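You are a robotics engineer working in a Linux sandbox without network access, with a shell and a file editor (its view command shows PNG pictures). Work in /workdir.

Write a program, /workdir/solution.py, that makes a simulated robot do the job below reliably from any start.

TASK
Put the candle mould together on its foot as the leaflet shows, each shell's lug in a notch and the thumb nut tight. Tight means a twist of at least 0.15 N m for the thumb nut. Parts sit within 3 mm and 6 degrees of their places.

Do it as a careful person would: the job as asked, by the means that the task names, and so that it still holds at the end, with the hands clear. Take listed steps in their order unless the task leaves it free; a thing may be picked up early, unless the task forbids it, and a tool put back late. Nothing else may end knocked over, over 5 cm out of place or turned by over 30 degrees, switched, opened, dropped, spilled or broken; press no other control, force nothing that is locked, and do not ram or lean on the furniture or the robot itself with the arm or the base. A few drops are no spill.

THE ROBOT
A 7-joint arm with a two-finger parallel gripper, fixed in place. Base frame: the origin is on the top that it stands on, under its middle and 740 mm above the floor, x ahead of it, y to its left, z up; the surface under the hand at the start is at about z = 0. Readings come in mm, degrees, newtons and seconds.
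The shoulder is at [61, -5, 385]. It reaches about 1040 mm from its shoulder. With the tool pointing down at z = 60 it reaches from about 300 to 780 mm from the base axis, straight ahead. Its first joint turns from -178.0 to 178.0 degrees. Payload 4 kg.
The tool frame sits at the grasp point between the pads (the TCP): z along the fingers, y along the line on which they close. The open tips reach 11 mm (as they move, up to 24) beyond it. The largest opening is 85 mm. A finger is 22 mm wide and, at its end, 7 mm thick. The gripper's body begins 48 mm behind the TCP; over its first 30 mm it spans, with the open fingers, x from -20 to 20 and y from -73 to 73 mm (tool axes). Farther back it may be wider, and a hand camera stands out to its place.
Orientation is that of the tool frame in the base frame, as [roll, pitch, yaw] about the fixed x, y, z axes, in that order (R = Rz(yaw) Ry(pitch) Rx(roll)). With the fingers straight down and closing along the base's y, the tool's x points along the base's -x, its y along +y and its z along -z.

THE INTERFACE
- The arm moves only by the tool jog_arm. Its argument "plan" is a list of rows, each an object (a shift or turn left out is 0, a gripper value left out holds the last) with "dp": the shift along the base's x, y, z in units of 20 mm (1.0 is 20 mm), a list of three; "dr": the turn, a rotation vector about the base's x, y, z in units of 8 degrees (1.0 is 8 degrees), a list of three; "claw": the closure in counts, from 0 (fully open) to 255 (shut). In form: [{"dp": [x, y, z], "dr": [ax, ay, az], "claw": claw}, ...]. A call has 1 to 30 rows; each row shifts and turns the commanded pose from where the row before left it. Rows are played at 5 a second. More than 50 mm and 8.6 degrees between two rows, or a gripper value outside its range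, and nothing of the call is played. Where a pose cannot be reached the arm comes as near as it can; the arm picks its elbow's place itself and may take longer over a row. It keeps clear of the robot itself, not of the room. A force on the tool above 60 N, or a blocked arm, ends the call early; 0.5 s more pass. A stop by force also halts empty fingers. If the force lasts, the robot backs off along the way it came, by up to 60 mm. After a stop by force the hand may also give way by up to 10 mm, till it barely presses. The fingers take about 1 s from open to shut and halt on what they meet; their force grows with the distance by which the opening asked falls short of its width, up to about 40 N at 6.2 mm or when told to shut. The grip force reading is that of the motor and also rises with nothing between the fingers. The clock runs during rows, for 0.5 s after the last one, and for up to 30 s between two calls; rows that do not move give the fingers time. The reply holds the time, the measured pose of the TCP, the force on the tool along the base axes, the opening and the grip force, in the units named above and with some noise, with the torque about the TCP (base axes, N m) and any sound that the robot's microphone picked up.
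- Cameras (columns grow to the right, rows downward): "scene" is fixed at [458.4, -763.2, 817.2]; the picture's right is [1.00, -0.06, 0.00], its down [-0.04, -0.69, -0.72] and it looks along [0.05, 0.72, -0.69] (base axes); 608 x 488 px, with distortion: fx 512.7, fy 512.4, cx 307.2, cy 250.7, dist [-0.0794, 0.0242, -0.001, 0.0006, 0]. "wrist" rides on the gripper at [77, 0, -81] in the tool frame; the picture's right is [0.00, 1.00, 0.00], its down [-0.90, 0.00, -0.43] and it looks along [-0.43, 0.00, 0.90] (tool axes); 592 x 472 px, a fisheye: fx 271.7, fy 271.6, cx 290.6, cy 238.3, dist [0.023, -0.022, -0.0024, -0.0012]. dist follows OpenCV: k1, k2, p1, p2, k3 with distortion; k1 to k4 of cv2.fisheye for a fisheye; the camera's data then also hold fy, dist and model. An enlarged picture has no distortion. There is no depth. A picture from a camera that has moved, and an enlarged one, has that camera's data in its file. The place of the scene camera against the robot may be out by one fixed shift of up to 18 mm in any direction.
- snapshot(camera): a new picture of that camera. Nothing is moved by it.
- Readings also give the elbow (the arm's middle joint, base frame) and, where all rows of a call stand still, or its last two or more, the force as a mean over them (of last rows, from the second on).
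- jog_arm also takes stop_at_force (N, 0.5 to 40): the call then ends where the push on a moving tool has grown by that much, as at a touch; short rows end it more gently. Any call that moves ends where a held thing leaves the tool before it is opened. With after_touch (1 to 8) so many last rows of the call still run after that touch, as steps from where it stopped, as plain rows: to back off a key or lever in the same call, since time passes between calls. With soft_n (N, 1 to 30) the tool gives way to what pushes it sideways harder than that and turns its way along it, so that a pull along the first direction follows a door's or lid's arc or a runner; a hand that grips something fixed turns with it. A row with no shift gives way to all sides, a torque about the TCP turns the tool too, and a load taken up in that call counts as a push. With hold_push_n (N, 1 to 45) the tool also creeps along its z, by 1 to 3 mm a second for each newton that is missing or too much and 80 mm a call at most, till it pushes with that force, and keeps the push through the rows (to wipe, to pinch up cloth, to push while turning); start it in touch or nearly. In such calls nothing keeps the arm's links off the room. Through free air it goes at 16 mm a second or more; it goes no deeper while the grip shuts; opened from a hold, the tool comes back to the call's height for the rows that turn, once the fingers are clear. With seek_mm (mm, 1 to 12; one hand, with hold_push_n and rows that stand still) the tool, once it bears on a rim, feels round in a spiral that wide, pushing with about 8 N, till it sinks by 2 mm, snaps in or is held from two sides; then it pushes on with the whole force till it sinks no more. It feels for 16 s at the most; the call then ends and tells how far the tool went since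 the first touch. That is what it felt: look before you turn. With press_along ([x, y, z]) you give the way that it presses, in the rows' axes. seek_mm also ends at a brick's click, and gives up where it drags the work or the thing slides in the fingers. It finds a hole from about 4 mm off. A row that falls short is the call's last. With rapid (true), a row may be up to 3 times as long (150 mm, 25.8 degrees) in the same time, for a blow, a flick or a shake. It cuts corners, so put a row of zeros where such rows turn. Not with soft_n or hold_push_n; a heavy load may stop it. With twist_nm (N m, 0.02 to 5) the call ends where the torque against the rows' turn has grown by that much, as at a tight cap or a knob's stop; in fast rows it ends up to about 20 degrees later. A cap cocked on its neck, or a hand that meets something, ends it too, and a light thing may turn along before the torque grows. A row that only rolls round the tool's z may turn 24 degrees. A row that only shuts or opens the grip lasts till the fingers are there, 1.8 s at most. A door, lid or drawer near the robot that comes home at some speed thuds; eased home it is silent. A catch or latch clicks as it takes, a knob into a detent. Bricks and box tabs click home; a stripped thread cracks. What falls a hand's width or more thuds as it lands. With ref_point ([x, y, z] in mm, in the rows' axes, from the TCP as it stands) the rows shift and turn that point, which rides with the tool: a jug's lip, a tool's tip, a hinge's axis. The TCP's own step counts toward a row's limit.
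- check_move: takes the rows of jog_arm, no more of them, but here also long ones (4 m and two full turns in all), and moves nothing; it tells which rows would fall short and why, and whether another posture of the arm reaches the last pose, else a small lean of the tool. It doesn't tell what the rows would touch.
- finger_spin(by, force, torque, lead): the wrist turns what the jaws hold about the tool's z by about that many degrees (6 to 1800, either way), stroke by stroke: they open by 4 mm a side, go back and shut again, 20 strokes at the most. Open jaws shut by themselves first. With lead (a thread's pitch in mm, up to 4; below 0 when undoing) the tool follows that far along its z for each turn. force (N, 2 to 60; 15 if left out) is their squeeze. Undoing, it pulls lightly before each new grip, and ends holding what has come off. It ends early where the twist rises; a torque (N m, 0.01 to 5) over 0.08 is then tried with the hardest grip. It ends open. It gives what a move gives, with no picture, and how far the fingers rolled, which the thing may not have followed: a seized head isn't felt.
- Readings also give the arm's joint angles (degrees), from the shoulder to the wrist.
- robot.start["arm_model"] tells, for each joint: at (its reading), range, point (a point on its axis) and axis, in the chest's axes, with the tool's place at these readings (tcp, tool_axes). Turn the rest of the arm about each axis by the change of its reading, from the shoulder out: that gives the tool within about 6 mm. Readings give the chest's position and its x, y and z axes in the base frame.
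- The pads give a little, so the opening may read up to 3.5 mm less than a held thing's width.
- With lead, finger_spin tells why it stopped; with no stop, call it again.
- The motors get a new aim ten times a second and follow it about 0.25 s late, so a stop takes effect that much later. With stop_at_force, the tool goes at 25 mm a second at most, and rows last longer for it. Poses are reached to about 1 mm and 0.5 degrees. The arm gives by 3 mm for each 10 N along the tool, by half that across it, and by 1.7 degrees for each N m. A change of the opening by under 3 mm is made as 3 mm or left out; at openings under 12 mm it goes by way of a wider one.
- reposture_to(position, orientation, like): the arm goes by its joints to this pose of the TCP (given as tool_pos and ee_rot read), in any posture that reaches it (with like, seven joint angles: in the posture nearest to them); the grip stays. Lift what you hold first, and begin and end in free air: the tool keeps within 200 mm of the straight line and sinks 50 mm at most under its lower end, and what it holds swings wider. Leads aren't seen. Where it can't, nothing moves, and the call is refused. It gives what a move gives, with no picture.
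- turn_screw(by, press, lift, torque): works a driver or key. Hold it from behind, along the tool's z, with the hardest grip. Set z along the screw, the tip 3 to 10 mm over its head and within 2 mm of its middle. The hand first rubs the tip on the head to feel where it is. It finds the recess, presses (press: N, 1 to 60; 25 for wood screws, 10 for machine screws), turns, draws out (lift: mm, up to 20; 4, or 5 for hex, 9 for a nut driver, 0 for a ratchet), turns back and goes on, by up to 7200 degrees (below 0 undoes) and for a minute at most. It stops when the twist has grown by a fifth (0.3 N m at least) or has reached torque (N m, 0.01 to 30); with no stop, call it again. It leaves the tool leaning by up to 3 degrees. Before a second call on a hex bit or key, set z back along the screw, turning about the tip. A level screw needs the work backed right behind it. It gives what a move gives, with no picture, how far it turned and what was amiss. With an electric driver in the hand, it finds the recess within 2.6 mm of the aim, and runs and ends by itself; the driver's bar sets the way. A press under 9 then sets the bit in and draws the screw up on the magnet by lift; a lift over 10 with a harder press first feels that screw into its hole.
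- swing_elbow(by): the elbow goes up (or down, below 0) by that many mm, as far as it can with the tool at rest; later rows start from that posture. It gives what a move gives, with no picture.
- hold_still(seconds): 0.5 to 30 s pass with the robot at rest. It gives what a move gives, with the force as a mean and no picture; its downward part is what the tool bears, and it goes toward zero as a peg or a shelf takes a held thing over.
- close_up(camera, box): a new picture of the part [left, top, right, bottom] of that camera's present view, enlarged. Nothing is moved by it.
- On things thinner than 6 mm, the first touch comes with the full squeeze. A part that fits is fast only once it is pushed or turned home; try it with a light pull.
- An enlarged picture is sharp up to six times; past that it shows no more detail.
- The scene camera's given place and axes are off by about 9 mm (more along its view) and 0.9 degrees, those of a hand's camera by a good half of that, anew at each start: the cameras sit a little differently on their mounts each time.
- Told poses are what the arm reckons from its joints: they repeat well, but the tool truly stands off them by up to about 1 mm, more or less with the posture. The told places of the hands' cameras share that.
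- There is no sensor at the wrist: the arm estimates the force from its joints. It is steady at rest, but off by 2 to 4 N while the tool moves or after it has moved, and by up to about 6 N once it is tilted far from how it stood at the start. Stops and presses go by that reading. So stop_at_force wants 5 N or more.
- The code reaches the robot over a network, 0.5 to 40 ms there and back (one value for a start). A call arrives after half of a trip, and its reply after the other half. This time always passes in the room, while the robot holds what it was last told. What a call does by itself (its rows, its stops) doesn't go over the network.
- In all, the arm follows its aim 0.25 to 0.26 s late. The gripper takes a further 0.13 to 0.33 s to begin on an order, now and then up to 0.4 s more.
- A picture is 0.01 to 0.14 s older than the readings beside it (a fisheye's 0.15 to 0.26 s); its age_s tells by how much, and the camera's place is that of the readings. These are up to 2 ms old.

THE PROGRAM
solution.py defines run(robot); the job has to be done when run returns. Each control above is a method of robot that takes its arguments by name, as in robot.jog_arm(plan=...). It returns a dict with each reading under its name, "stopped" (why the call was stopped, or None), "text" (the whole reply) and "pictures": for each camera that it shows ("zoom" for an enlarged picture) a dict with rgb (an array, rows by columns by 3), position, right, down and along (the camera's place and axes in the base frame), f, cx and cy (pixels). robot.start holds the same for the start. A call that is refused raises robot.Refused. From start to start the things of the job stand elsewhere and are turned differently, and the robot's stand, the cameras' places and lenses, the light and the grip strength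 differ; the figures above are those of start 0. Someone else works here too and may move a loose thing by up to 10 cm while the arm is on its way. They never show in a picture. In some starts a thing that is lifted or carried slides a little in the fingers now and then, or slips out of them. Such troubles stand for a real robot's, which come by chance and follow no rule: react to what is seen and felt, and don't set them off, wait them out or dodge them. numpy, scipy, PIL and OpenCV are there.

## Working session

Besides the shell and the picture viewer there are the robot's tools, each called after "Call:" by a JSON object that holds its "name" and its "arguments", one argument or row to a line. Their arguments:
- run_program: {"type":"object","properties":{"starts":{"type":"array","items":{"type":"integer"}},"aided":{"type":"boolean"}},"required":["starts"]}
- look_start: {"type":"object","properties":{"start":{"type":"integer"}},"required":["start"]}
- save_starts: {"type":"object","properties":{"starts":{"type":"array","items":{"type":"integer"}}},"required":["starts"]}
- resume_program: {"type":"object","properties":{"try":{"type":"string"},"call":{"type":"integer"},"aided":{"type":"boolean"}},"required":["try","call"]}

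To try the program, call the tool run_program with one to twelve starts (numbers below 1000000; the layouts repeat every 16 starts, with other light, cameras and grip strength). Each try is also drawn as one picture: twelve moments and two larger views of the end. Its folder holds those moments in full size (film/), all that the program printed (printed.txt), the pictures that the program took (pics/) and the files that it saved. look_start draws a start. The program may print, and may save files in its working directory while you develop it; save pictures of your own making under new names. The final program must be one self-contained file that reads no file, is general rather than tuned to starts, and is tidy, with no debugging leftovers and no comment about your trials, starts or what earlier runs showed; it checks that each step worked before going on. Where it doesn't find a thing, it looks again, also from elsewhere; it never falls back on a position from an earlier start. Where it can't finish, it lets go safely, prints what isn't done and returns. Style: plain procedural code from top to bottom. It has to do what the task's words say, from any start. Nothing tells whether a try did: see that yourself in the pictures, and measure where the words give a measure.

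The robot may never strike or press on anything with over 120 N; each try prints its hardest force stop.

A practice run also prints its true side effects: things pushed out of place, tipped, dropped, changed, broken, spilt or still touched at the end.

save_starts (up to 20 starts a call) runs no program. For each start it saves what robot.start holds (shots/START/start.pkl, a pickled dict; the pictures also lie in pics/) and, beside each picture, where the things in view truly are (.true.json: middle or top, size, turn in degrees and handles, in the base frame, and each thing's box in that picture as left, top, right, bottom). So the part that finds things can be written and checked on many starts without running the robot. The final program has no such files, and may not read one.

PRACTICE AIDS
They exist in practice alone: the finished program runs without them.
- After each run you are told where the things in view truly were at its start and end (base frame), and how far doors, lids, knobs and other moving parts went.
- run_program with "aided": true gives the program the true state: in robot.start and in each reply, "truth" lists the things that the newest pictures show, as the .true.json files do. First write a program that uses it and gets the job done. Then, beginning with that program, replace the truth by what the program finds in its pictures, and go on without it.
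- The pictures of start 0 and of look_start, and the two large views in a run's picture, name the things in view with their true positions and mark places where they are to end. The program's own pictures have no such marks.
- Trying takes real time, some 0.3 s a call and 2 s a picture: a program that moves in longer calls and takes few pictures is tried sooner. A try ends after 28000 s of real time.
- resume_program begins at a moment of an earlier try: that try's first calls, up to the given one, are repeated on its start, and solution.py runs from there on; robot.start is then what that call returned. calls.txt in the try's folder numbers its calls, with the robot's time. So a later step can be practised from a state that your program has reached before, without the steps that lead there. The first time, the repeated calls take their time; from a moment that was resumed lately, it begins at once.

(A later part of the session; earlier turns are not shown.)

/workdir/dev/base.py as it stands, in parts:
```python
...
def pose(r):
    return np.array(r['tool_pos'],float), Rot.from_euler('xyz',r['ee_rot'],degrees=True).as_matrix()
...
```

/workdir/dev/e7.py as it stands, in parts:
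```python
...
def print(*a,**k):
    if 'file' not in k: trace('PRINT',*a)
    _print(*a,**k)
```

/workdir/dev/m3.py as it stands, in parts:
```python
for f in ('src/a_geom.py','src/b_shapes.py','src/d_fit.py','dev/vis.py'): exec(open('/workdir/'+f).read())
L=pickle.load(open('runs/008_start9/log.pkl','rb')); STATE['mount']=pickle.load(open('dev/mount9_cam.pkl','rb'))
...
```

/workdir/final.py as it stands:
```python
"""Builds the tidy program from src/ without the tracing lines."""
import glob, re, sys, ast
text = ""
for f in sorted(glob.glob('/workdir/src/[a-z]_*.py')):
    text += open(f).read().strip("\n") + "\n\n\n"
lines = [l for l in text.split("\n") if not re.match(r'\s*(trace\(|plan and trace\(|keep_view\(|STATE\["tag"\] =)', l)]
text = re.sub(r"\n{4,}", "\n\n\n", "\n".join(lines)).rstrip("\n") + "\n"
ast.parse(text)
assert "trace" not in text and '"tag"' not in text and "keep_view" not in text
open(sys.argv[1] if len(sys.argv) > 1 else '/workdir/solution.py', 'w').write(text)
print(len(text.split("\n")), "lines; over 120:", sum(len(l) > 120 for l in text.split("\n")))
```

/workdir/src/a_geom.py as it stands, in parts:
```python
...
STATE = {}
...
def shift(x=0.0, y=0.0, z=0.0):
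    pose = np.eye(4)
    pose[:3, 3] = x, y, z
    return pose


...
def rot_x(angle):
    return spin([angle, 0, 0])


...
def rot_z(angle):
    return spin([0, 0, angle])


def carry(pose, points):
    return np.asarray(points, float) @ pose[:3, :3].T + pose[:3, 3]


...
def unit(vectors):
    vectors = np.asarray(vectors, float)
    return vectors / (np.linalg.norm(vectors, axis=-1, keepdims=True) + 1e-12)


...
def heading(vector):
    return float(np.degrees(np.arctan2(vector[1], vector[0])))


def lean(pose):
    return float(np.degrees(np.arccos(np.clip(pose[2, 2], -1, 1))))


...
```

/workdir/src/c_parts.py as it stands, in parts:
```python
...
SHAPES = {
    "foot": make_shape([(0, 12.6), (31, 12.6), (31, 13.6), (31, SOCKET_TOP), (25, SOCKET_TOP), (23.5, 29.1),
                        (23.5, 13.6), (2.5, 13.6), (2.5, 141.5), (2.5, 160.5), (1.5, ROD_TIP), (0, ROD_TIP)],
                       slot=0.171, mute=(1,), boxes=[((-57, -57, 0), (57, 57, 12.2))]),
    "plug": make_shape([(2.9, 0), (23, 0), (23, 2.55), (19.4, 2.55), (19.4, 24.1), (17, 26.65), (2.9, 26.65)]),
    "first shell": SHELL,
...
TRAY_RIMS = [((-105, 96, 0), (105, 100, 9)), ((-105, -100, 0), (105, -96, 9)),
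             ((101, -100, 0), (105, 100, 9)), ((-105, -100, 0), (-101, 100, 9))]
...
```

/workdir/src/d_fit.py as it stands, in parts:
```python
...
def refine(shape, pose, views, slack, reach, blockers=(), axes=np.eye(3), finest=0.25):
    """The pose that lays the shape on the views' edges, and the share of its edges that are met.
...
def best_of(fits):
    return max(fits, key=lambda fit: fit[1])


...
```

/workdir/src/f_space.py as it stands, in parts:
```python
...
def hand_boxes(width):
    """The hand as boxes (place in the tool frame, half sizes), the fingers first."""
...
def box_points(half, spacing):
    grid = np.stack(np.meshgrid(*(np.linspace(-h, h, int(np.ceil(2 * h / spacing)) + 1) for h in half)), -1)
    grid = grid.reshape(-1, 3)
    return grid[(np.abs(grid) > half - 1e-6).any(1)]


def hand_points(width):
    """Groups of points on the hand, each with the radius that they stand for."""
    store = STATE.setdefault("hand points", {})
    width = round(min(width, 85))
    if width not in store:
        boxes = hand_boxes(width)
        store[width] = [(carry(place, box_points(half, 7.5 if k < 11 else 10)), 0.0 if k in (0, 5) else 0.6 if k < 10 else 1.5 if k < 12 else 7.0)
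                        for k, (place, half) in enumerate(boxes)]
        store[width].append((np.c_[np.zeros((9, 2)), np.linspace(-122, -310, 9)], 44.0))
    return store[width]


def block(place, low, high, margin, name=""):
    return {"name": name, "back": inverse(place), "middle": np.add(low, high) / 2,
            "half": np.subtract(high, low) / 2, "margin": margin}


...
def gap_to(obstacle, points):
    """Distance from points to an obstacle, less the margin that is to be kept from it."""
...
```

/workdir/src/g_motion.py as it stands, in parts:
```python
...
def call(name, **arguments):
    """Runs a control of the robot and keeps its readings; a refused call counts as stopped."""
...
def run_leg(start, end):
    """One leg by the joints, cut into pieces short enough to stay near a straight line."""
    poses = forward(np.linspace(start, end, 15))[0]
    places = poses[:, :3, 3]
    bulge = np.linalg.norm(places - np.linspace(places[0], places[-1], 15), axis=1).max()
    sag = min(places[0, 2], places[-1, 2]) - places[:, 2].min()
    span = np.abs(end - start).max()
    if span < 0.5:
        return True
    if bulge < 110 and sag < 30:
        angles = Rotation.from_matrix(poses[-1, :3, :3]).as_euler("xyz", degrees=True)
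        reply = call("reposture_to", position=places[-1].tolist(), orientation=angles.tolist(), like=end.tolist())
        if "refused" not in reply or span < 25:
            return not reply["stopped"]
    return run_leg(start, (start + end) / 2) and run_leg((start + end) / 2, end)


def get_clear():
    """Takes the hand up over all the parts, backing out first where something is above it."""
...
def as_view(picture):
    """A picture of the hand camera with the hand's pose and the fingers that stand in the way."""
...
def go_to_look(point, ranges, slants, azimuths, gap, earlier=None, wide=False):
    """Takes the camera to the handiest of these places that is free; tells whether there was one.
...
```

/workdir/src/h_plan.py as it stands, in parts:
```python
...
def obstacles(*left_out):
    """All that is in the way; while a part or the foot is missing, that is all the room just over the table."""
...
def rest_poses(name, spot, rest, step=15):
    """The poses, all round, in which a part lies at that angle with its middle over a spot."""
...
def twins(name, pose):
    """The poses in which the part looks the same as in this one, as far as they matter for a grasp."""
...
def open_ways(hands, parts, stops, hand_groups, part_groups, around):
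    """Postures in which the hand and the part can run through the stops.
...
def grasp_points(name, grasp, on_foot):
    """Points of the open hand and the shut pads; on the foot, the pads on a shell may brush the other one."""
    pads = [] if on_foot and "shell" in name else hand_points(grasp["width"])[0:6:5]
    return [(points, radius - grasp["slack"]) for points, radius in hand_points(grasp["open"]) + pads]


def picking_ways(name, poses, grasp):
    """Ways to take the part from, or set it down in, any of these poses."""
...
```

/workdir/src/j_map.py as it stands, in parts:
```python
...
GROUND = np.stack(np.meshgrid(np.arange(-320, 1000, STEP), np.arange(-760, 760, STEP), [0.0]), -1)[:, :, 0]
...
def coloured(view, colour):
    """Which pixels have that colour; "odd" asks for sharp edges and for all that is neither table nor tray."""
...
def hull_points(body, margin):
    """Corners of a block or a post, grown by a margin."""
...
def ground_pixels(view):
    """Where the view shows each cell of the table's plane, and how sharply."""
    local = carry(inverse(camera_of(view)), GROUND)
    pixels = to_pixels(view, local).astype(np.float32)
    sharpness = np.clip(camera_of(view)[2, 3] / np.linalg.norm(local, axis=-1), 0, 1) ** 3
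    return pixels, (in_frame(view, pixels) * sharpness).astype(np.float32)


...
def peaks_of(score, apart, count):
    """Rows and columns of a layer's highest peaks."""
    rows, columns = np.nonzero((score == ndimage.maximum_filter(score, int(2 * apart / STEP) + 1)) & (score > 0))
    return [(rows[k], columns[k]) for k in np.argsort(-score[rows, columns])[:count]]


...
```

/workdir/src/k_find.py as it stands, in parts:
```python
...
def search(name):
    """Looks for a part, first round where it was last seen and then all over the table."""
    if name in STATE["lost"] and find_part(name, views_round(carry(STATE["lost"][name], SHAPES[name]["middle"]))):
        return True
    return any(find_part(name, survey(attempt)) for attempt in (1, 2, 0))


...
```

```bash
cd /workdir && cp -r src bak/src_311600 && cat src/b_shapes.py src/c_parts.py src/d_fit.py src/i_see.py
```

```text
# ---------------------------------------------------------------- shapes

CELL = 0.1


def line_points(start, end, spacing):
    start, end = np.asarray(start, float), np.asarray(end, float)
    count = max(1, int(round(np.linalg.norm(end - start) / spacing)))
    return start + ((np.arange(count) + 0.5) / count)[:, None] * (end - start)


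def make_shape(outline=(), half=False, boxes=(), slot=0.0, extra=(), mute=(), spacing=1.5):
    """A body turned from an outline of (radius, height) corners, counter-clockwise, plus boxes.

    half keeps the side x > 0; slot is the sine of the half angle of two notches on the x axis;
    mute lists corners that show no clean edge; extra lists further lines on the surface.
    """
    outline = np.array(outline, float).reshape(-1, 2)
    sides = np.roll(outline, -1, 0) - outline
    normals = unit(np.c_[sides[:, 1], -sides[:, 0]])
    edges = []

    def add(points, tangents, outward):
        edges.append(np.c_[points, np.broadcast_to(unit(tangents), points.shape),
                           np.broadcast_to(unit(outward), points.shape)])

    for k, (radius, height) in enumerate(outline):
        if radius > 0 and k not in mute:
            span = np.pi if half else 2 * np.pi
            angle = line_points([-span / 2], [span / 2], min(spacing / radius, 0.35))[:, 0]
            radial = np.c_[np.cos(angle), np.sin(angle), 0 * angle]
            if slot and radius > 15:
                radial = radial[np.abs(radial[:, 1]) > slot + 0.01]
            out = normals[k] + normals[k - 1]
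            add(radial * radius + [0, 0, height], np.cross([0, 0, 1], radial),
                radial * out[0] + [0, 0, out[1]])
        for side in (1, -1):
            pair = np.array([outline[k], outline[k] + sides[k]])
            if half:
                ends = np.c_[[0, 0], side * pair[:, 0], pair[:, 1]]
                add(line_points(*ends, spacing), ends[1] - ends[0], [-1, side * normals[k, 0], normals[k, 1]])
            if slot and pair[:, 0].min() > 15:
                for hand in (1, -1):
                    ends = np.c_[side * np.sqrt(1 - slot ** 2) * pair[:, 0], hand * slot * pair[:, 0], pair[:, 1]]
                    add(line_points(*ends, spacing / 2), ends[1] - ends[0],
                        [side * normals[k, 0], -hand, normals[k, 1]])
    for low, high in boxes:
        for axis in range(3):
            for signs in ((-1, -1), (-1, 1), (1, -1), (1, 1)):
                out = np.insert(np.array(signs, float), axis, 0)
                along = np.eye(3)[axis]
                ends = [np.where(out + way * along > 0, high, low) for way in (-1, 1)]
                add(line_points(*ends, spacing), along, out)
    for points, tangents, outward in extra:
        add(points, tangents, outward)
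    edges = np.vstack(edges)
    size = (outline.max(0) / CELL).astype(int) + 3 if len(outline) else (3, 3)
    section = np.zeros((size[1], size[0]), np.uint8)
    if len(outline):
        cv2.fillPoly(section, [np.round(outline / CELL).astype(np.int32)], 1)
    low, high = edges[:, :3].min(0), edges[:, :3].max(0)
    return {"outline": outline, "sides": sides, "normals": normals, "half": half, "boxes": boxes,
            "slot": slot, "edges": edges, "section": section > 0, "spacing": spacing,
            "low": low, "high": high, "middle": (low + high) / 2, "reach": np.linalg.norm(high - low) / 2}


def inside(shape, points):
    x, y, z = points[..., 0], points[..., 1], points[..., 2]
    radius = np.hypot(x, y)
    rows, columns = shape["section"].shape
    hit = shape["section"][np.clip(z / CELL + 0.5, 0, rows - 1).astype(int),
                           np.clip(radius / CELL + 0.5, 0, columns - 1).astype(int)] & (z > 0)
    if shape["half"]:
        hit &= x > 0
    if shape["slot"]:
        hit &= (np.abs(y) > shape["slot"] * radius) | (radius < 15)
    for low, high in shape["boxes"]:
        hit |= ((x > low[0]) & (x < high[0]) & (y > low[1]) & (y < high[1]) & (z > low[2]) & (z < high[2]))
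    return hit


def limbs(shape, eye):
    """Outlines of the shape's round faces as seen from a point given in the shape's frame."""
    found = []
    for corner, side, normal in zip(shape["outline"], shape["sides"], shape["normals"]):
        if normal[0] < 0.3:
            continue
        cosine = (corner[0] - normal[1] / normal[0] * (eye[2] - corner[1])) / (np.hypot(*eye[:2]) + 1e-6)
        for way in (1, -1) if abs(cosine) < 1 else ():
            angle = np.arctan2(eye[1], eye[0]) + way * np.arccos(cosine)
            plane = np.array([[np.cos(angle), np.sin(angle), 0], [0, 0, 1]])
            if shape["half"] and plane[0, 0] < 0.03:
                continue
            if shape["slot"] and corner[0] > 15 and abs(plane[0, 1]) < shape["slot"]:
                continue
            points = line_points(corner, corner + side, shape["spacing"]) @ plane
            rest = np.r_[unit(side @ plane), normal @ plane]
            found.append(np.c_[points, np.tile(rest, (len(points), 1))])
    return found


def hidden(shape, points, eye, first=0.5):
    """Which points the shape hides from the eye; all given in the shape's frame."""
    way = unit(eye - points)
    with np.errstate(divide="ignore", invalid="ignore"):
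        a, b = (shape["low"] - 1 - points) / way, (shape["high"] + 1 - points) / way
    enter = np.maximum(np.minimum(a, b).max(1), first)
    leave = np.minimum(np.maximum(a, b).min(1), np.linalg.norm(eye - points, axis=1))
    if "plain" in shape:
        return leave > enter
    near = np.flatnonzero(leave > enter)
    out = np.zeros(len(points), bool)
    steps = enter[near, None] + (leave - enter)[near, None] * np.linspace(0, 1, 48) ** 1.6
    out[near] = inside(shape, points[near, None] + way[near, None] * steps[..., None]).any(1)
    return out


def seen_edges(shape, pose, eye, blockers=(), every=1):
    """Points and directions, in the base frame, of the shape's edges that the eye can see."""
    local = carry(inverse(pose), eye)
    edges = np.vstack([shape["edges"]] + limbs(shape, local))[::every]
    edges = edges[~hidden(shape, edges[:, :3] + 0.2 * edges[:, 6:9], local)]
    lifted = carry(pose, edges[:, :3] + 0.5 * edges[:, 6:9])
    free = np.ones(len(edges), bool)
    for other, place in blockers:
        back = inverse(place)
        free &= ~hidden(other, carry(back, lifted), carry(back, eye), first=1.0)
    return carry(pose, edges[free, :3]), edges[free, 3:6] @ pose[:3, :3].T



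# ---------------------------------------------------------------- the mould's parts

def band_shape(bore, outer):
    return make_shape([(bore + 0.6, 0), (outer, 0), (outer, 14), (bore + 0.6, 14), (bore, 13.2), (bore, 0.8)],
                      mute=(4, 5))


def bar_shape():
    angle = np.arange(0, 2 * np.pi, 0.35)
    radial = np.c_[np.cos(angle), np.sin(angle), 0 * angle]
    hole = [(3.18 * radial + [0, 0, height], np.cross([0, 0, 1], radial), [0, 0, way]) for height, way in ((9, 1), (0, -1))]
    return make_shape(boxes=[((-36, -9, 0), (36, 9, 9))], extra=hole)


ROD_TIP, SOCKET_TOP, NUT_TRAVEL, PITCH = 162.0, 30.6, 5.0, 0.8
SHELL = make_shape([(19.95, 0), (22.95, 0), (22.95, 34.8), (29.45, 34.8), (29.45, 38.9), (25.9, 38.9), (25.9, 74.2),
                    (25.4, 74.9), (22.95, 74.9), (22.95, 108), (21.9, 109.8), (19.95, 109.8)],
                   half=True, boxes=[((21, -2.8, 0), (30, 2.8, 20))])
SHAPES = {
    "foot": make_shape([(0, 12.6), (31, 12.6), (31, 13.6), (31, SOCKET_TOP), (25, SOCKET_TOP), (23.5, 29.1),
                        (23.5, 13.6), (2.5, 13.6), (2.5, 141.5), (2.5, 160.5), (1.5, ROD_TIP), (0, ROD_TIP)],
                       slot=0.171, mute=(1,), boxes=[((-57, -57, 0), (57, 57, 12.2))]),
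    "plug": make_shape([(2.9, 0), (23, 0), (23, 2.55), (19.4, 2.55), (19.4, 24.1), (17, 26.65), (2.9, 26.65)]),
    "first shell": SHELL,
    "second shell": SHELL,
    "blue band": band_shape(26.6, 30.2),
    "yellow band": band_shape(23.6, 28.0),
    "collar": make_shape([(23.5, 0), (27.85, 0), (29.5, 21.25), (25.95, 21.25), (19.9, 9.25), (19.9, 7.25),
                          (23.5, 7.25)]),
    "wick bar": bar_shape(),
    "thumb nut": make_shape([(2.5, 0), (7.1, 0), (7.1, 5), (13.37, 5), (13.37, 15), (3.17, 15), (2.5, 14)],
                            spacing=1.0),
}
TRAY_RIMS = [((-105, 96, 0), (105, 100, 9)), ((-105, -100, 0), (105, -96, 9)),
             ((101, -100, 0), (105, 100, 9)), ((-105, -100, 0), (-101, 100, 9))]
TRAY = make_shape(boxes=TRAY_RIMS + [((-103, -98, 0), (103, 98, 5))], spacing=5.0)

# In the leaflet's order. seat is the height of the part's underside over the foot's where it ends, entry where it
# is lined up. The pads close on its width and stay above grip. rests lists the angles from upright at which it
# can lie on the table, and hull the (radius, bottom, top) of cylinders that hold it.
HALF_TUBE = {"seat": 16.2, "entry": 46.0, "width": 45.9, "grip": 88.0, "rests": (0, 95.4, -90),
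             "hull": [(30, 0, 39), (26, 39, 75), (23, 75, 110)]}
PARTS = {
    "plug": {"seat": 13.6, "entry": 168.0, "width": 38.8, "grip": 11.0, "rests": (0, 99.5, 180),
             "hull": [(23, 0, 3), (19.5, 3, 27)]},
    "first shell": HALF_TUBE,
    "second shell": dict(HALF_TUBE, grip=95.0),
    "blue band": {"seat": 55.1, "entry": 134.0, "width": 60.4, "grip": 2.5, "rests": (0, 90), "hull": [(30.2, 0, 14)]},
    "yellow band": {"seat": 91.1, "entry": 134.0, "width": 56.0, "grip": 2.5, "rests": (0, 90), "hull": [(28, 0, 14)]},
    "collar": {"seat": 118.8, "entry": 134.0, "width": 59.0, "grip": 4.0, "rests": (0, 85.6, 180),
               "hull": [(29.5, 0, 21.3)]},
    "wick bar": {"seat": 140.0, "entry": 168.0, "width": 18.0, "grip": 2.2, "rests": (0, 90), "hull": []},
    "thumb nut": {"seat": 149.0, "entry": 168.0, "width": 26.7, "grip": 4.5, "rests": (0, 90, 180),
                  "hull": [(13.4, 0, 15)]},
}

# ---------------------------------------------------------------- pictures and edge fitting

def to_pixels(view, points):
    """Pixel places of points given in the camera's frame."""
    x, y, z = points[..., 0], points[..., 1], points[..., 2]
    if view.get("model") == "fisheye":
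        radius = np.hypot(x, y) + 1e-9
        angle = np.arctan2(radius, z)
        scale = angle * np.polyval(np.r_[view["dist"][::-1], 1], angle ** 2) / radius
    else:
        scale = 1 / np.maximum(z, 1.0)
    return np.stack([x * scale * view["f"] + view["cx"], y * scale * view.get("fy", view["f"]) + view["cy"]], -1)


def camera_of(view):
    return view["hand"] @ STATE["mount"]


def in_frame(view, pixels, margin=3):
    rows, columns = view["rgb"].shape[:2]
    u, v = pixels[..., 0], pixels[..., 1]
    good = (u > margin) & (v > margin) & (u < columns - 1 - margin) & (v < rows - 1 - margin)
    if view.get("model") == "fisheye":
        good &= np.hypot(u - view["cx"], v - view["cy"]) < 1.03 * view["f"]
    return good


def slopes(view, blur):
    """Gradients of the picture's three channels, in units of a just clear edge."""
    blur = min((1.0, 1.6, 2.5, 4.0), key=lambda level: abs(level - blur))
    store = STATE["slopes"]
    found = [entry for entry in store if entry[0] is view and entry[1] == blur]
    if not found:
        smooth = cv2.GaussianBlur(np.log(view["rgb"].astype(np.float32) + 40), (0, 0), blur)
        across, down = (cv2.Sobel(smooth, cv2.CV_32F, *way, ksize=1) * (1.25 * blur) for way in ((1, 0), (0, 1)))
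        grain = np.median(np.sqrt((across ** 2 + down ** 2).sum(2))[::3, ::3])
        level = np.float32(0.035 + 1.5 * min(grain, 0.05))
        found = [(view, blur, (across / level, down / level))]
        store[:] = store[-7:] + found
    return found[0][2]


def edge_matches(view, points, tangents, reach, pivot):
    """For each model point the picture's edges across it, and how poses move it across.

    Gives the edges' offsets in mm, their strengths from 0 to 1, and the offset's
    derivatives by the thing's pose and by the camera's mount.
    """
    camera = camera_of(view)
    local = carry(inverse(camera), points)
    pixels = to_pixels(view, local)
    bend = np.stack([(to_pixels(view, local + 0.1 * axis) - pixels) / 0.1 for axis in np.eye(3)], -1)
    along = np.einsum("nij,nj->ni", bend, tangents @ camera[:3, :3])
    normal = unit(np.c_[-along[:, 1], along[:, 0]])
    pull = np.einsum("ni,nij->nj", normal, bend)
    density = np.linalg.norm(pull, axis=1)
    keep = in_frame(view, pixels) & (local[:, 2] > 20) & (np.linalg.norm(along, axis=1) > 0.2 * density)
    if keep.sum() < 3:
        return None
    points, local, pixels, normal, density = (a[keep] for a in (points, local, pixels, normal, density))
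    pull = pull[keep] / density[:, None]
    span = max(reach * np.median(density), 3.0)
    stride = max(span / 24, 0.7)
    steps = np.arange(-np.ceil(span / stride) - 1, np.ceil(span / stride) + 2) * stride
    spots = (pixels[:, None] + normal[:, None] * steps[None, :, None]).astype(np.float32)
    across, down = (cv2.remap(image, spots[..., 0], spots[..., 1], cv2.INTER_LINEAR)
                    for image in slopes(view, max(1.1 * stride, 0.14 * np.median(density))))
    nx, ny = normal[:, 0, None, None], normal[:, 1, None, None]
    steep = np.sqrt(((across * nx + down * ny) ** 2).sum(2))
    power = np.maximum(steep ** 2 - 5 * ((across * ny - down * nx) ** 2).sum(2), 0)[:, 1:-1]
    before, here, after = steep[:, :-2], steep[:, 1:-1], steep[:, 2:]
    strength = np.where((here > before) & (here >= after), power / (power + 1), 0)
    offset = steps[1:-1] + stride * 0.5 * (before - after) / np.minimum(before - 2 * here + after, -1e-6)
    best = np.argsort(-strength, 1)[:, :6]
    strength = np.take_along_axis(strength, best, 1)
    offset = np.where(strength > 0, np.take_along_axis(offset, best, 1), 0) / density[:, None]
    world = pull @ camera[:3, :3].T
    degree = np.pi / 180
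    return {"offset": offset, "strength": strength, "pixel": 1 / density, "keep": keep,
            "by_pose": np.c_[world, np.cross(points - pivot, world) * degree],
            "by_mount": -np.c_[pull, np.cross(local, pull) * degree]}


def agreement(match, moved, width):
    """How well each point meets an edge after moving by that much, and where that edge is."""
    width = np.maximum(width, 0.7 * match["pixel"])[:, None]
    vote = match["strength"] * np.exp(-0.5 * ((match["offset"] - moved[..., None]) / width) ** 2)
    best = vote.argmax(-1)
    return vote.max(-1), match["offset"][np.arange(len(width)), best]


def gather(shape, pose, views, reach, blockers, every=1):
    pivot = carry(pose, shape["middle"])
    found = []
    for view in views:
        edges = seen_edges(shape, pose, camera_of(view)[:3, 3], list(blockers) + view.get("blockers", []), every)
        match = edge_matches(view, *edges, reach, pivot)
        if match:
            match.pop("keep")
            found.append(match)
    return {key: np.concatenate([match[key] for match in found]) for key in found[0]} if found else None


def solve_step(match, jacobian, slack, widths, start=None, anchor=0.0):
    """Least-squares step that lays the points on edges; slack is the spread allowed to each unknown."""
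    step = np.zeros(jacobian.shape[1]) if start is None else start
    stiff = 1 / np.asarray(slack, float) ** 2
    for width in widths:
        weight, offset = agreement(match, jacobian @ step, width)
        weight = weight / (np.maximum(width, match["pixel"]) * 2) ** 2
        step = np.linalg.solve(jacobian.T * weight @ jacobian + np.diag(stiff),
                               jacobian.T @ (weight * offset) - stiff * anchor)
    return step



def refine(shape, pose, views, slack, reach, blockers=(), axes=np.eye(3), finest=0.25):
    """The pose that lays the shape on the views' edges, and the share of its edges that are met.

    slack is the spread allowed to shifts along and turns about the axes; reach is how far off it may start.
    """
    basis, total = np.kron(np.eye(2), axes), np.zeros(6)
    widths = np.geomspace(max(reach, 0.5), finest, 3 + int(np.log2(max(reach, 0.5) / finest)))
    for width in widths:
        match = gather(shape, pose, views, 2.5 * width, blockers, 2 if width > 1 else 1)
        if match is None or len(match["pixel"]) < 15:
            return pose, 0.0
        jacobian = match["by_pose"] @ basis
        step = solve_step(match, jacobian, slack, [width] * 5, anchor=total)
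        pose, total = nudged(pose, basis @ step, carry(pose, shape["middle"])), total + step
    return pose, float(agreement(match, jacobian @ step, finest)[0].mean())


def best_shifts(shape, pose, views, reach, blockers=(), axes=np.eye(3)[:, :2], count=1):
    """The poses, shifted along two axes by up to reach, at which the most edges are met, with their shares."""
    match = gather(shape, pose, views, 1.3 * reach, blockers, 3)
    if match is None:
        return [(pose, 0.0)]
    grid = np.stack(np.meshgrid(*[np.linspace(-reach, reach, 25)] * 2), -1) @ axes.T
    score = agreement(match, grid @ match["by_pose"][:, :3].T, reach / 14)[0].mean(-1)
    peaks = np.flatnonzero(score == ndimage.maximum_filter(score, 3))
    peaks = peaks[np.argsort(-score.ravel()[peaks])[:count]]
    return [(shift(*grid.reshape(-1, 3)[k]) @ pose, score.flat[k]) for k in peaks]


def best_of(fits):
    return max(fits, key=lambda fit: fit[1])


def best_fit(shape, starts, views, slack, reach, blockers=(), finest=0.3):
    """The best fit that can be had from these poses, which may be off along the table by up to reach."""
    rough = [fit for start in starts for fit in best_shifts(shape, start, views, reach, blockers, count=2)]
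    rough.sort(key=lambda fit: -fit[1])
    return best_of(refine(shape, pose, views, slack, 2.0, blockers, finest=finest) for pose, _ in rough[:min(2 + len(starts) // 5, 8)])



# ---------------------------------------------------------------- measuring

def blockers_for(name, here):
    """The other parts near a place, which may hide some of the named one there."""
    held = STATE["held"][0] if STATE["held"] else None
    return [(SHAPES[other], pose) for other, pose in STATE["places"].items()
            if other not in (name, held) and other in SHAPES and np.linalg.norm(pose[:3, 3] - here) < 220]


def corners(name, pose):
    low, high = SHAPES[name]["low"], SHAPES[name]["high"]
    return carry(pose, np.stack(np.meshgrid(*zip(low, high)), -1).reshape(-1, 3))


def zoom_on_foot(margin=8.0):
    marks = [[0, 0, ROD_TIP], [45, 0, 13], [-45, 0, 13], [0, 45, 13], [0, -45, 13]]
    return zoom_on(carry(STATE["places"]["foot"], marks), margin)


def measure_foot(views):
    """Refits the foot, with all that is on it, if the views show it near its noted pose; gives how well they do."""
    shape, foot = SHAPES["foot"], STATE["places"]["foot"]
    blockers, slack = blockers_for("foot", foot[:3, 3]), (3, 3, 1, 0.15, 0.15, 1)
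    fits = [refine(shape, foot, views, slack, 1.5, blockers)]
    if fits[0][1] < 0.4:
        starts = [foot @ rot_z(turn) for turn in (0, -5, 5)]
        fits.append(best_fit(shape, starts, views, slack[:5] + (3,), 14, blockers, 0.25))
    pose, score = best_of(fits)
    trace("foot", [f[1] for f in fits], pose[:3, 3] - foot[:3, 3], heading(pose[:3, 0]), "tip", carry(pose, [0, 0, ROD_TIP]))
    if score < 0.28:
        return 0.0
    move_foot(pose)
    return score


def foot_in_view(view, reach):
    """The foot's pose as this one view alone tells it, and how well it fits."""
    camera = camera_of(view)
    way = unit(carry(STATE["places"]["foot"], [0, 0, 40]) - camera[:3, 3])
    across = unit(np.cross(way, camera[:3, 1]))
    starts = best_shifts(SHAPES["foot"], STATE["places"]["foot"], [view], reach,
                         axes=np.c_[across, np.cross(way, across)], count=3)
    return best_of(refine(SHAPES["foot"], start, [view], (15, 15, 15, 0.7, 0.7, 3), 3.0, finest=0.35) for start, _ in starts)


def align_mount(sights):
    """Sets the camera's mount and the foot's pose so that all sights of the foot agree."""
    marks = np.array([[0, 0, ROD_TIP], [0, 0, 90], [40, 0, 22], [-40, 0, 22], [0, 40, 22], [0, -40, 22]])
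    foot = STATE["places"]["foot"]

    def unpack(x):
        return MOUNT @ shift(*x[:3]) @ spin(x[3:6]), foot @ shift(*x[6:9]) @ rot_z(x[9])

    def misses(x):
        mount, pose = unpack(x)
        rays = [unit(carry(inverse(view["hand"] @ mount) @ pose, marks)) - unit(carry(seen, marks)) for view, seen in sights]
        return np.r_[np.ravel(rays) / 0.002, x[:3] / 6, x[3:6] / 0.6, (pose[2, 3] - 0.3) / 0.4]

    STATE["mount"], STATE["places"]["foot"] = unpack(least_squares(misses, np.zeros(10), loss="soft_l1").x)


def polish_mount(views):
    """Refines the camera's mount and the foot's pose together on the views' edges; gives the share met."""
    shape = SHAPES["foot"]
    for width in (1.0, 0.6, 0.4, 0.25):
        foot = STATE["places"]["foot"]
        match = gather(shape, foot, views, 2.5 * width, ())
        jacobian = np.c_[match["by_pose"], match["by_mount"]]
        step = solve_step(match, jacobian, (3, 3, 0.01, 0.01, 0.01, 2, 2, 2, 2, 0.3, 0.3, 0.3), [width] * 6)
        STATE["places"]["foot"] = nudged(foot, step[:6], carry(foot, shape["middle"]))
        STATE["mount"] = STATE["mount"] @ shift(*step[6:9]) @ spin(step[9:])
    return float(agreement(match, jacobian @ step, 0.25)[0].mean())


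def calibrate(guess):
    """Looks at the foot from several sides, and so finds it and how the camera sits on the hand."""
    STATE["places"]["foot"], sights, misses = guess, [], 0
    for span, slant, side in ((330, 15, 0), (300, 40, 90), (250, 50, 120), (240, 50, 180), (330, 45, 215),
                              (250, 46, 270), (230, 25, 340)):
        point = carry(STATE["places"]["foot"], [0, 0, 80])
        if misses > 1 or not go_to_look(point, [span], [slant], heading(point) + side + np.arange(-40, 41, 10), 20.0):
            continue
        for view in zoom_on_foot(25):
            pose, score = foot_in_view(view, 30 if len(sights) < 3 else 12)
            trace("calibration view", span, slant, side, score, pose[:3, 3])
            misses = 0 if score > 0.3 else misses + 1
            if not misses:
                sights.append((view, inverse(camera_of(view)) @ pose))
                align_mount(sights)
    views = [view for view, _ in sights]
    if misses > 1 or len(views) < 3 or polish_mount(views) < 0.3:
        del STATE["places"]["foot"]
        STATE["mount"] = MOUNT
        return False
    foot = STATE["places"]["foot"]
    fits = [refine(SHAPES["foot"], foot @ rot_z(turn), views, (0.3, 0.3, 0.1, 0.01, 0.01, 1), 0.5) for turn in (0, 90)]
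    STATE["places"]["foot"] = best_of(fits)[0]
    STATE["level"] = STATE["places"]["foot"][2, 3]
    trace("calibrated", [f[1] for f in fits], STATE["mount"][:3, 3], turn_between(MOUNT, STATE["mount"]), STATE["places"]["foot"][:3, 3], heading(STATE["places"]["foot"][:3, 0]))
    return True
```

```bash
cd /workdir; cat dev/hooks.py dev/e7.py dev/nospin.py dev/tr.sh dev/s1.py
```

```text
import pickle as _pk, time as _tm
import sys as _sys, resource as _rs
_TR=_sys.stdout if 'OFFLINE' in globals() else open('trace.txt','w')
_LOG=[]; _T0=_tm.process_time()
def _r(x):
    if isinstance(x,(np.ndarray,float,np.floating)): return np.round(x,2).tolist()
    if isinstance(x,(list,tuple)): return [_r(y) for y in x]
    return x
def trace(*a):
    print('[%.0f c%d cpu%.0f]'%(STATE['reading']['time'],STATE.get('calls',0),_tm.process_time()-_T0),*[_r(x) for x in a],file=_TR,flush=True)
_call=call
def call(name,**k):
    r=_call(name,**k); STATE['calls']=STATE.get('calls',0)+1
    if r.get('stopped'): trace('STOPPED',name,r['stopped'])
    if 'sound' in r or 'heard' in r.get('text',''): trace('TEXT',[l for l in r['text'].split('\n') if 'sound' in l or 'heard' in l])
    return r
def keep_view(view):
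    _log({'pic':{k:v for k,v in view.items() if k not in('blockers','slopes','layers')},'tag':STATE.get('tag',''),'pos':STATE['reading']['tool_pos'],'rot':STATE['reading']['ee_rot'],'q':STATE['reading']['joint angles'],'mount':STATE['mount'].copy(),'t':STATE['reading']['time'],'places':dict(STATE['places']),'held':STATE['held'],'calls':STATE.get('calls',0)})
def _log(e):
    with open('views.pkl','ab') as f: _pk.dump(e,f)
def save_log(): pass
def save_state(tag):
    _pk.dump({k:v for k,v in STATE.items() if k not in('robot','hand points','lens','reading','slopes')},open('state_%s.pkl'%tag,'wb')); trace('saved',tag)
def begin(robot):
    STATE.clear(); STATE.update(robot=robot,reading=robot.start,held=None,bias=np.zeros(6),mount=MOUNT.copy(),places={},fitted=[],clutter=[],level=0.0,top=None,balance=np.ones(3),slopes=[],lost={},absent=set(),grasp=None,cramped=False)
    if 'wrist' in robot.start.get('pictures',{}) and 'arm_model' in robot.start: STATE['lens']=robot.start['pictures']['wrist']; read_arm(robot.start)
def truth_pose(t): return shift(t['centre'][0],t['centre'][1],t['foot_top_z'][0])@rot_z(t['yaw'])
_NAMES={'mould foot':'foot','seal plug':'plug','wide blue band':'blue band','narrow yellow band':'yellow band','pouring collar':'collar','wick bar':'wick bar','thumb nut':'thumb nut','candle mould leaflet':'leaflet'}
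def truth_world(truth):
    P=STATE['places']
    for t in truth:
        n=t['name']
        if 'size' not in t: STATE['clutter'].append(post(shift(*t['centre'][:2]),110,0,110,0,'shirt')); continue
        if n=='mould shell': P['second shell' if 'first shell' in P else 'first shell']=truth_pose(t)@shift(-15)
        elif 'tray' in n: P['tray 2' if 'tray 1' in P else 'tray 1']=truth_pose(t)
        elif n in _NAMES: P[_NAMES[n]]=truth_pose(t)
        else: print('unknown',t)

_learn=learn_scene
def learn_scene():
    r=_learn(); save_state('found'); return r
_assemble=assemble
def assemble(name):
    r=_assemble(name); save_state(name.replace(' ','_') if r else 'failed'); return r
_print=print
def print(*a,**k):
    if 'file' not in k: trace('PRINT',*a)
    _print(*a,**k)

def run_down(): return True
def tighten():
    over_nut(); get_clear(); gap_under_nut(); return True
#!/bin/bash
# tr.sh RUN START [from-regex] [to-regex]
awk -v a="${3:-saved found}" -v b="${4:-NEVER}" '$0~a{f=1} f{print} f&&$0~b{exit}' /workdir/runs/$1_start$2/trace.txt | sed 's/STOPPED jog_arm stopped in row \([0-9]*\): the force on the tool changed.*/STOPF \1/; s/stopped in row \([0-9]*\): the force on the tool changed.*/SF/; s/; the commanded pose.*//; s/ cpu[0-9]*\]/]/; s/, / /g; s/ None$//' | cut -c1-${W:-170}
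import re,sys,glob,ast
import numpy as np
run=sys.argv[1]
for d in sorted(glob.glob('/workdir/runs/%s_start*'%run),key=lambda x:int(x.split('start')[1])):
    out=[];first=True;n=0
    for l in open(d+'/trace.txt'):
        t=l.split()[0][1:]
        if 'gripped' in l: first=True; g=l.split('gripped')[1].split()[:2]
        m=re.search(r'in hand (.*?) ([\d.]+) (\[.*?\]) (\[.*?\]) w ([\d.]+)',l)
        if m:
            n+=1
            a,b=np.array(ast.literal_eval(m[3])),np.array(ast.literal_eval(m[4]))
            if np.linalg.norm(a)>(2.5 if first else 1.5) or np.linalg.norm(b)>2: out.append('%s %s%s %s %s s%s'%(t,m[1],'*' if first else '',a.round(1).tolist(),b.round(1).tolist(),m[2]))
            first=False
        if 'LOST' in l: out.append(t+' LOST')
    print(d.split('/')[-1],n,'|'.join(out).replace(', ',' '))
```

```bash
cd /workdir && python3 - <<'EOF'
import re
def sub(f, a, b):
    s = open('src/'+f).read()
    assert s.count(a) == 1, (f, a, s.count(a))
    open('src/'+f, 'w').write(s.replace(a, b))

sub('a_geom.py', '''def lean(pose):''', '''def roll_pitch_yaw(pose):
    yaw = heading(pose[:3, 0])
    left = rot_z(-yaw) @ pose
    return [heading([left[1, 1], -left[1, 2]]), heading([left[0, 0], -left[2, 0]]), yaw]


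def lean(pose):''')
sub('g_motion.py', '''        angles = Rotation.from_matrix(poses[-1, :3, :3]).as_euler("xyz", degrees=True)
        reply = call("reposture_to", position=places[-1].tolist(), orientation=angles.tolist(), like=end.tolist())
''', '''        angles = roll_pitch_yaw(poses[-1])
        reply = call("reposture_to", position=places[-1].tolist(), orientation=angles, like=end.tolist())
''')
sub('k_find.py', '''    """Looks for a part, first round where it was last seen and then all over the table."""
''', '''    """Looks for a part, first round where it was last seen and then all over the table."""
    get_clear()
''')
EOF
python3 final.py /tmp/fin.py && awk 'length>120{print NR": "$0}' /tmp/fin.py
python3 - <<'EOF'
import sys; sys.path.insert(0,'/tmp')
import fin, numpy as np
from scipy.spatial.transform import Rotation as R
worst=0
for k in range(3000):
    m=R.random().as_matrix() if k%3 else R.from_euler('xyz',[np.random.rand()*360,np.random.choice([90,-90])+np.random.choice([0,1e-7,1e-3]),np.random.rand()*360],degrees=True).as_matrix()
    p=np.eye(4);p[:3,:3]=m
    worst=max(worst,np.abs(R.from_euler('xyz',fin.roll_pitch_yaw(p),degrees=True).as_matrix()-m).max())
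print(worst)
EOF
```

```text
2223 lines; over 120: 25
229:     hole = [(3.18 * radial + [0, 0, height], np.cross([0, 0, 1], radial), [0, 0, way]) for height, way in ((9, 1), (0, -1))]
428:     return best_of(refine(shape, pose, views, slack, 2.0, blockers, finest=finest) for pose, _ in rough[:min(2 + len(starts) // 5, 8)])
562:         store[width] = [(carry(place, box_points(half, 7.5 if k < 11 else 10)), 0.0 if k in (0, 5) else 0.6 if k < 10 else 1.5 if k < 12 else 7.0)
786:         ways = [np.array([[0, 0, 0], out * back + [0, 0, min(rise, 20)], out * back + [0, 0, rise]]) for out in (0, 60, 120)]
856:     return [as_view(picture) for picture in call("close_up", camera="wrist", box=[int(v) for v in box])["pictures"].values()]
871:     blocked = np.any([gap_to(body, rays) < -body["margin"] / 3 for body in obstacles() if body["name"] != "unknown"], (0, 1))
901:     if (handy and not STATE["held"]) or go_to_look(point, (270, 330), (15, 28, 42), np.arange(0, 360, 30), 12.0, earlier):
923:     return [block(pose, (-105, -100, 0), (105, 100, 5), -0.5, "table")] + [block(pose, *rim, 1, name) for rim in TRAY_RIMS]
932:         found = [dict(body, margin=-12 if body["name"] == "cloth" else min(body["margin"], 0.3 * body["margin"])) for body in found]
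941:     tops = [(name == "foot" and (np.abs(local) < 57).all()) * 13.6 + (name.startswith("tray") and (np.abs(local) < (103, 98)).all()) * 5
960:         return np.array([pose @ flip @ rot_z(angle) for flip in (np.eye(4), shift(z=9) @ rot_x(180)) for angle in (0, 180)])
1125:     found = open_ways(hands[index], poses[index], stops, grasp_points(name, grasp, on_foot), part_groups, obstacles(name))
1165:     families = [twins(name, shift(z=0.7) @ pose) for spot in free_spots(name) for pose in rest_poses(name, spot, rest, 30)]
1169:         good = {way["part"].tobytes() for grasp in righting for way in picking_ways(name, poses, grasp) if way["cost"] < 4}
1170:         poses = np.array([pose for family in families if any(twin.tobytes() in good for twin in family) for pose in family])
1333:     return best_of(refine(SHAPES["foot"], start, [view], (15, 15, 15, 0.7, 0.7, 3), 3.0, finest=0.35) for start, _ in starts)
1346:         rays = [unit(carry(inverse(view["hand"] @ mount) @ pose, marks)) - unit(carry(seen, marks)) for view, seen in sights]
1399:            "cloth": (336, 20, 0.2, 0.9, 0.2, 9), "plug": (7, 10, 0.5, 1, 0.25, 9), "blue band": (224, 15, 0.42, 1, 0.1, 9),
1460:     return cv2.remap(cv2.GaussianBlur(coloured(view, colour), (0, 0), 1.0), ground_pixels(view)[0], None, cv2.INTER_LINEAR)
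1467:     hulls = [hull_points(block(view["hand"] @ place, -half, half, 0), margin) for place, half in hand_boxes(view["width"])[:12]]
1518:     points = np.stack(np.meshgrid(np.arange(-half_x, half_x + 1, 2.0), np.arange(-half_y, half_y + 1, 2.0), [0]), -1).reshape(-1, 3)
1549:     return [(shift(*GROUND[cell]) @ rot_z(which[cell]), best[cell]) for cell in peaks_of(best * STATE["top"], 80, count)]
1563:         STATE["clutter"] = [{"name": "cloth", "back": inverse(shift(*GROUND[y0, x0] + [-10, -10, 0.5] * cell)), "cell": cell,
1643:         starts = [pose for middle in spots for pose in rest_poses(name, middle, rest, 15 if rest in (0, 95.4, -90) else 20)]
2222:     print("The mould is together and its nut is tight." if tight else "Not done: the thumb nut is not known to be tight.")
9.992007221626409e-16
```

```bash
cd /workdir && python3 - <<'EOF'
def sub(f, a, b):
    s = open('src/'+f).read()
    assert s.count(a) == 1, (f, a, s.count(a))
    open('src/'+f, 'w').write(s.replace(a, b))

sub('c_parts.py', '''    hole = [(3.18 * radial + [0, 0, height], np.cross([0, 0, 1], radial), [0, 0, way]) for height, way in ((9, 1), (0, -1))]
''', '''    hole = [(3.18 * radial + [0, 0, height], np.cross([0, 0, 1], radial), [0, 0, way])
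            for height, way in ((9, 1), (0, -1))]
''')
sub('d_fit.py', '''    return best_of(refine(shape, pose, views, slack, 2.0, blockers, finest=finest) for pose, _ in rough[:min(2 + len(starts) // 5, 8)])
''', '''    count = min(2 + len(starts) // 5, 8)
    return best_of(refine(shape, pose, views, slack, 2.0, blockers, finest=finest) for pose, _ in rough[:count])
''')
sub('f_space.py', '''        boxes = hand_boxes(width)
        store[width] = [(carry(place, box_points(half, 7.5 if k < 11 else 10)), 0.0 if k in (0, 5) else 0.6 if k < 10 else 1.5 if k < 12 else 7.0)
                        for k, (place, half) in enumerate(boxes)]
''', '''        radii = [0.0, 0.6, 0.6, 0.6, 0.6] * 2 + [1.5] * 2 + [7.0] * 4
        store[width] = [(carry(place, box_points(half, 7.5 if k < 11 else 10)), radii[k])
                        for k, (place, half) in enumerate(hand_boxes(width))]
''')
sub('g_motion.py', '''        ways = [np.array([[0, 0, 0], out * back + [0, 0, min(rise, 20)], out * back + [0, 0, rise]]) for out in (0, 60, 120)]
''', '''        ways = [np.array([[0, 0, 0], out * back + [0, 0, min(rise, 20)], out * back + [0, 0, rise]])
                for out in (0, 60, 120)]
''')
sub('g_motion.py', '''    return [as_view(picture) for picture in call("close_up", camera="wrist", box=[int(v) for v in box])["pictures"].values()]
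''', '''    reply = call("close_up", camera="wrist", box=[int(edge) for edge in box])
    return [as_view(picture) for picture in reply["pictures"].values()]
''')
sub('g_motion.py', '''    blocked = np.any([gap_to(body, rays) < -body["margin"] / 3 for body in obstacles() if body["name"] != "unknown"], (0, 1))
''', '''    known = [body for body in obstacles() if body["name"] != "unknown"]
    blocked = np.any([gap_to(body, rays) < -body["margin"] / 3 for body in known], (0, 1))
''')
sub('g_motion.py', '''    if (handy and not STATE["held"]) or go_to_look(point, (270, 330), (15, 28, 42), np.arange(0, 360, 30), 12.0, earlier):
''', '''    if (handy and not STATE["held"]
            or go_to_look(point, (270, 330), (15, 28, 42), np.arange(0, 360, 30), 12.0, earlier)):
''')
sub('h_plan.py', '''    return [block(pose, (-105, -100, 0), (105, 100, 5), -0.5, "table")] + [block(pose, *rim, 1, name) for rim in TRAY_RIMS]
''', '''    rims = [block(pose, *rim, 1, name) for rim in TRAY_RIMS]
    return [block(pose, (-105, -100, 0), (105, 100, 5), -0.5, "table")] + rims
''')
sub('h_plan.py', '''        found = [dict(body, margin=-12 if body["name"] == "cloth" else min(body["margin"], 0.3 * body["margin"])) for body in found]
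''', '''        found = [dict(body, margin=-12 if body["name"] == "cloth" else min(body["margin"], 0.3 * body["margin"]))
                 for body in found]
''')
sub('h_plan.py', '''    tops = [(name == "foot" and (np.abs(local) < 57).all()) * 13.6 + (name.startswith("tray") and (np.abs(local) < (103, 98)).all()) * 5
            for name, pose in STATE["places"].items() for local in [carry(inverse(pose), spot)[:2]]]
    return STATE["level"] + max(tops)
''', '''    top = 0.0
    for name, pose in STATE["places"].items():
        aside = np.abs(carry(inverse(pose), spot)[:2])
        if name == "foot" and (aside < 57).all():
            top = 13.6
        elif name.startswith("tray") and (aside < (103, 98)).all():
            top = max(top, 5.0)
    return STATE["level"] + top
''')
sub('h_plan.py', '''        return np.array([pose @ flip @ rot_z(angle) for flip in (np.eye(4), shift(z=9) @ rot_x(180)) for angle in (0, 180)])
''', '''        flips = np.eye(4), shift(z=9) @ rot_x(180)
        return np.array([pose @ flip @ rot_z(angle) for flip in flips for angle in (0, 180)])
''')
sub('h_plan.py', '''    found = open_ways(hands[index], poses[index], stops, grasp_points(name, grasp, on_foot), part_groups, obstacles(name))
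''', '''    hand_groups = grasp_points(name, grasp, on_foot)
    found = open_ways(hands[index], poses[index], stops, hand_groups, part_groups, obstacles(name))
''')
sub('h_plan.py', '''    families = [twins(name, shift(z=0.7) @ pose) for spot in free_spots(name) for pose in rest_poses(name, spot, rest, 30)]
''', '''    families = [twins(name, shift(z=0.7) @ pose)
                for spot in free_spots(name) for pose in rest_poses(name, spot, rest, 30)]
''')
sub('h_plan.py', '''        good = {way["part"].tobytes() for grasp in righting for way in picking_ways(name, poses, grasp) if way["cost"] < 4}
        poses = np.array([pose for family in families if any(twin.tobytes() in good for twin in family) for pose in family])
''', '''        ways = [way for grasp in righting for way in picking_ways(name, poses, grasp)]
        good = {way["part"].tobytes() for way in ways if way["cost"] < 4}
        poses = np.array([family for family in families if any(twin.tobytes() in good for twin in family)])
''')
sub('i_see.py', '''    return best_of(refine(SHAPES["foot"], start, [view], (15, 15, 15, 0.7, 0.7, 3), 3.0, finest=0.35) for start, _ in starts)
''', '''    slack = 15, 15, 15, 0.7, 0.7, 3
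    return best_of(refine(SHAPES["foot"], start, [view], slack, 3.0, finest=0.35) for start, _ in starts)
''')
sub('i_see.py', '''        rays = [unit(carry(inverse(view["hand"] @ mount) @ pose, marks)) - unit(carry(seen, marks)) for view, seen in sights]
''', '''        rays = [unit(carry(inverse(view["hand"] @ mount) @ pose, marks)) - unit(carry(seen, marks))
                for view, seen in sights]
''')
sub('j_map.py', '''           "cloth": (336, 20, 0.2, 0.9, 0.2, 9), "plug": (7, 10, 0.5, 1, 0.25, 9), "blue band": (224, 15, 0.42, 1, 0.1, 9),
           "yellow band": (53, 12, 0.3, 1, 0.3, 9), "collar": (120, 36, 0.25, 1, 0.12, 9),
           "wick bar": (23, 8, 0.35, 1, 0.2, 9), "thumb nut": (47, 15, 0.35, 1, 0.15, 9)}
''', '''           "cloth": (336, 20, 0.2, 0.9, 0.2, 9), "plug": (7, 10, 0.5, 1, 0.25, 9),
           "blue band": (224, 15, 0.42, 1, 0.1, 9), "yellow band": (53, 12, 0.3, 1, 0.3, 9),
           "collar": (120, 36, 0.25, 1, 0.12, 9), "wick bar": (23, 8, 0.35, 1, 0.2, 9),
           "thumb nut": (47, 15, 0.35, 1, 0.15, 9)}
''')
sub('j_map.py', '''    return cv2.remap(cv2.GaussianBlur(coloured(view, colour), (0, 0), 1.0), ground_pixels(view)[0], None, cv2.INTER_LINEAR)
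''', '''    smooth = cv2.GaussianBlur(coloured(view, colour), (0, 0), 1.0)
    return cv2.remap(smooth, ground_pixels(view)[0], None, cv2.INTER_LINEAR)
''')
sub('j_map.py', '''    hulls = [hull_points(block(view["hand"] @ place, -half, half, 0), margin) for place, half in hand_boxes(view["width"])[:12]]
    hulls += [hull_points(body, margin) for body in obstacles() if body["name"] not in ("table", "unknown", "cloth")]
    for points in hulls:
''', '''    fingers = [block(view["hand"] @ place, -half, half, 0) for place, half in hand_boxes(view["width"])[:12]]
    for body in fingers + [body for body in obstacles() if body["name"] not in ("table", "unknown", "cloth")]:
        points = hull_points(body, margin)
''')
sub('j_map.py', '''    points = np.stack(np.meshgrid(np.arange(-half_x, half_x + 1, 2.0), np.arange(-half_y, half_y + 1, 2.0), [0]), -1).reshape(-1, 3)
''', '''    grid = np.meshgrid(np.arange(-half_x, half_x + 1, 2.0), np.arange(-half_y, half_y + 1, 2.0), [0])
    points = np.stack(grid, -1).reshape(-1, 3)
''')
sub('j_map.py', '''    return [(shift(*GROUND[cell]) @ rot_z(which[cell]), best[cell]) for cell in peaks_of(best * STATE["top"], 80, count)]
''', '''    peaks = peaks_of(best * STATE["top"], 80, count)
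    return [(shift(*GROUND[cell]) @ rot_z(which[cell]), best[cell]) for cell in peaks]
''')
sub('j_map.py', '''        STATE["clutter"] = [{"name": "cloth", "back": inverse(shift(*GROUND[y0, x0] + [-10, -10, 0.5] * cell)), "cell": cell,
                             "field": ndimage.distance_transform_edt(room, cell), "margin": 4.0}]
''', '''        STATE["clutter"] = [{"name": "cloth", "back": inverse(shift(*GROUND[y0, x0] + [-10, -10, 0.5] * cell)),
                             "cell": cell, "field": ndimage.distance_transform_edt(room, cell), "margin": 4.0}]
''')
sub('k_find.py', '''        starts = [pose for middle in spots for pose in rest_poses(name, middle, rest, 15 if rest in (0, 95.4, -90) else 20)]
''', '''        step = 15 if rest in (0, 95.4, -90) else 20
        starts = [pose for middle in spots for pose in rest_poses(name, middle, rest, step)]
''')
sub('m_work.py', '''    print("The mould is together and its nut is tight." if tight else "Not done: the thumb nut is not known to be tight.")
''', '''    if tight:
        print("The mould is together and its nut is tight.")
    else:
        print("Not done: the thumb nut is not known to be tight.")
''')
EOF
python3 final.py /tmp/fin2.py && awk 'length>120{print NR": "$0}' /tmp/fin2.py
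cat > dev/lint.py <<'EOF'
import ast,sys,builtins,symtable
src=open(sys.argv[1]).read(); tree=ast.parse(src)
top={n.name for n in tree.body if isinstance(n,ast.FunctionDef)}
for n in tree.body:
    if isinstance(n,ast.Assign):
        top|={t.id for x in n.targets for t in ast.walk(x) if isinstance(t,ast.Name)}
    if isinstance(n,(ast.Import,ast.ImportFrom)): top|={a.asname or a.name for a in n.names}
loads=[n.id for n in ast.walk(tree) if isinstance(n,ast.Name) and isinstance(n.ctx,ast.Load)]
print('unused globals',[t for t in top if t not in loads and t!='run'])
for f in tree.body:
    if isinstance(f,ast.FunctionDef):
        st={n.id for n in ast.walk(f) if isinstance(n,ast.Name) and isinstance(n.ctx,ast.Store)}
        args={a.arg for g in ast.walk(f) if isinstance(g,ast.arguments) for a in g.args+[x for x in (g.vararg,g.kwarg) if x]}
        inner={g.name for g in ast.walk(f) if isinstance(g,ast.FunctionDef)}|{g.name for g in ast.walk(f) if isinstance(g,ast.ExceptHandler)}
        ld={n.id for n in ast.walk(f) if isinstance(n,ast.Name) and isinstance(n.ctx,ast.Load)}
        un=(st|args)-ld-{'_'}
        if un: print(f.name,'unused',un)
        ud=ld-st-args-inner-top-set(dir(builtins))
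        if ud: print(f.name,'UNDEFINED',ud)
        sh=(st|args)&top
        if sh: print(f.name,'shadows',sh)
EOF
python3 dev/lint.py /tmp/fin2.py
python3 - <<'EOF'
import sys; sys.path.insert(0,'/tmp')
import fin, fin2, numpy as np
for w in (0,30,85):
    a,b=fin.hand_points(w),fin2.hand_points(w)
    print(len(a),len(b),all(np.array_equal(x[0],y[0]) and x[1]==y[1] for x,y in zip(a,b)))
EOF
```

```text
2250 lines; over 120: 0
unused globals []
best_of shadows {'fit'}
best_fit shadows {'fit'}
clearance shadows {'obstacles'}
arm_clearance shadows {'obstacles'}
way_is_clear shadows {'obstacles'}
ways_out shadows {'obstacles'}
routes_between shadows {'obstacles'}
route_to shadows {'obstacles'}
travel shadows {'obstacles'}
eye_poses shadows {'distance'}
measure_tray shadows {'fit'}
look_in_hand shadows {'fit'}
line_up unused {'name'}
17 17 True
17 17 True
17 17 True
```

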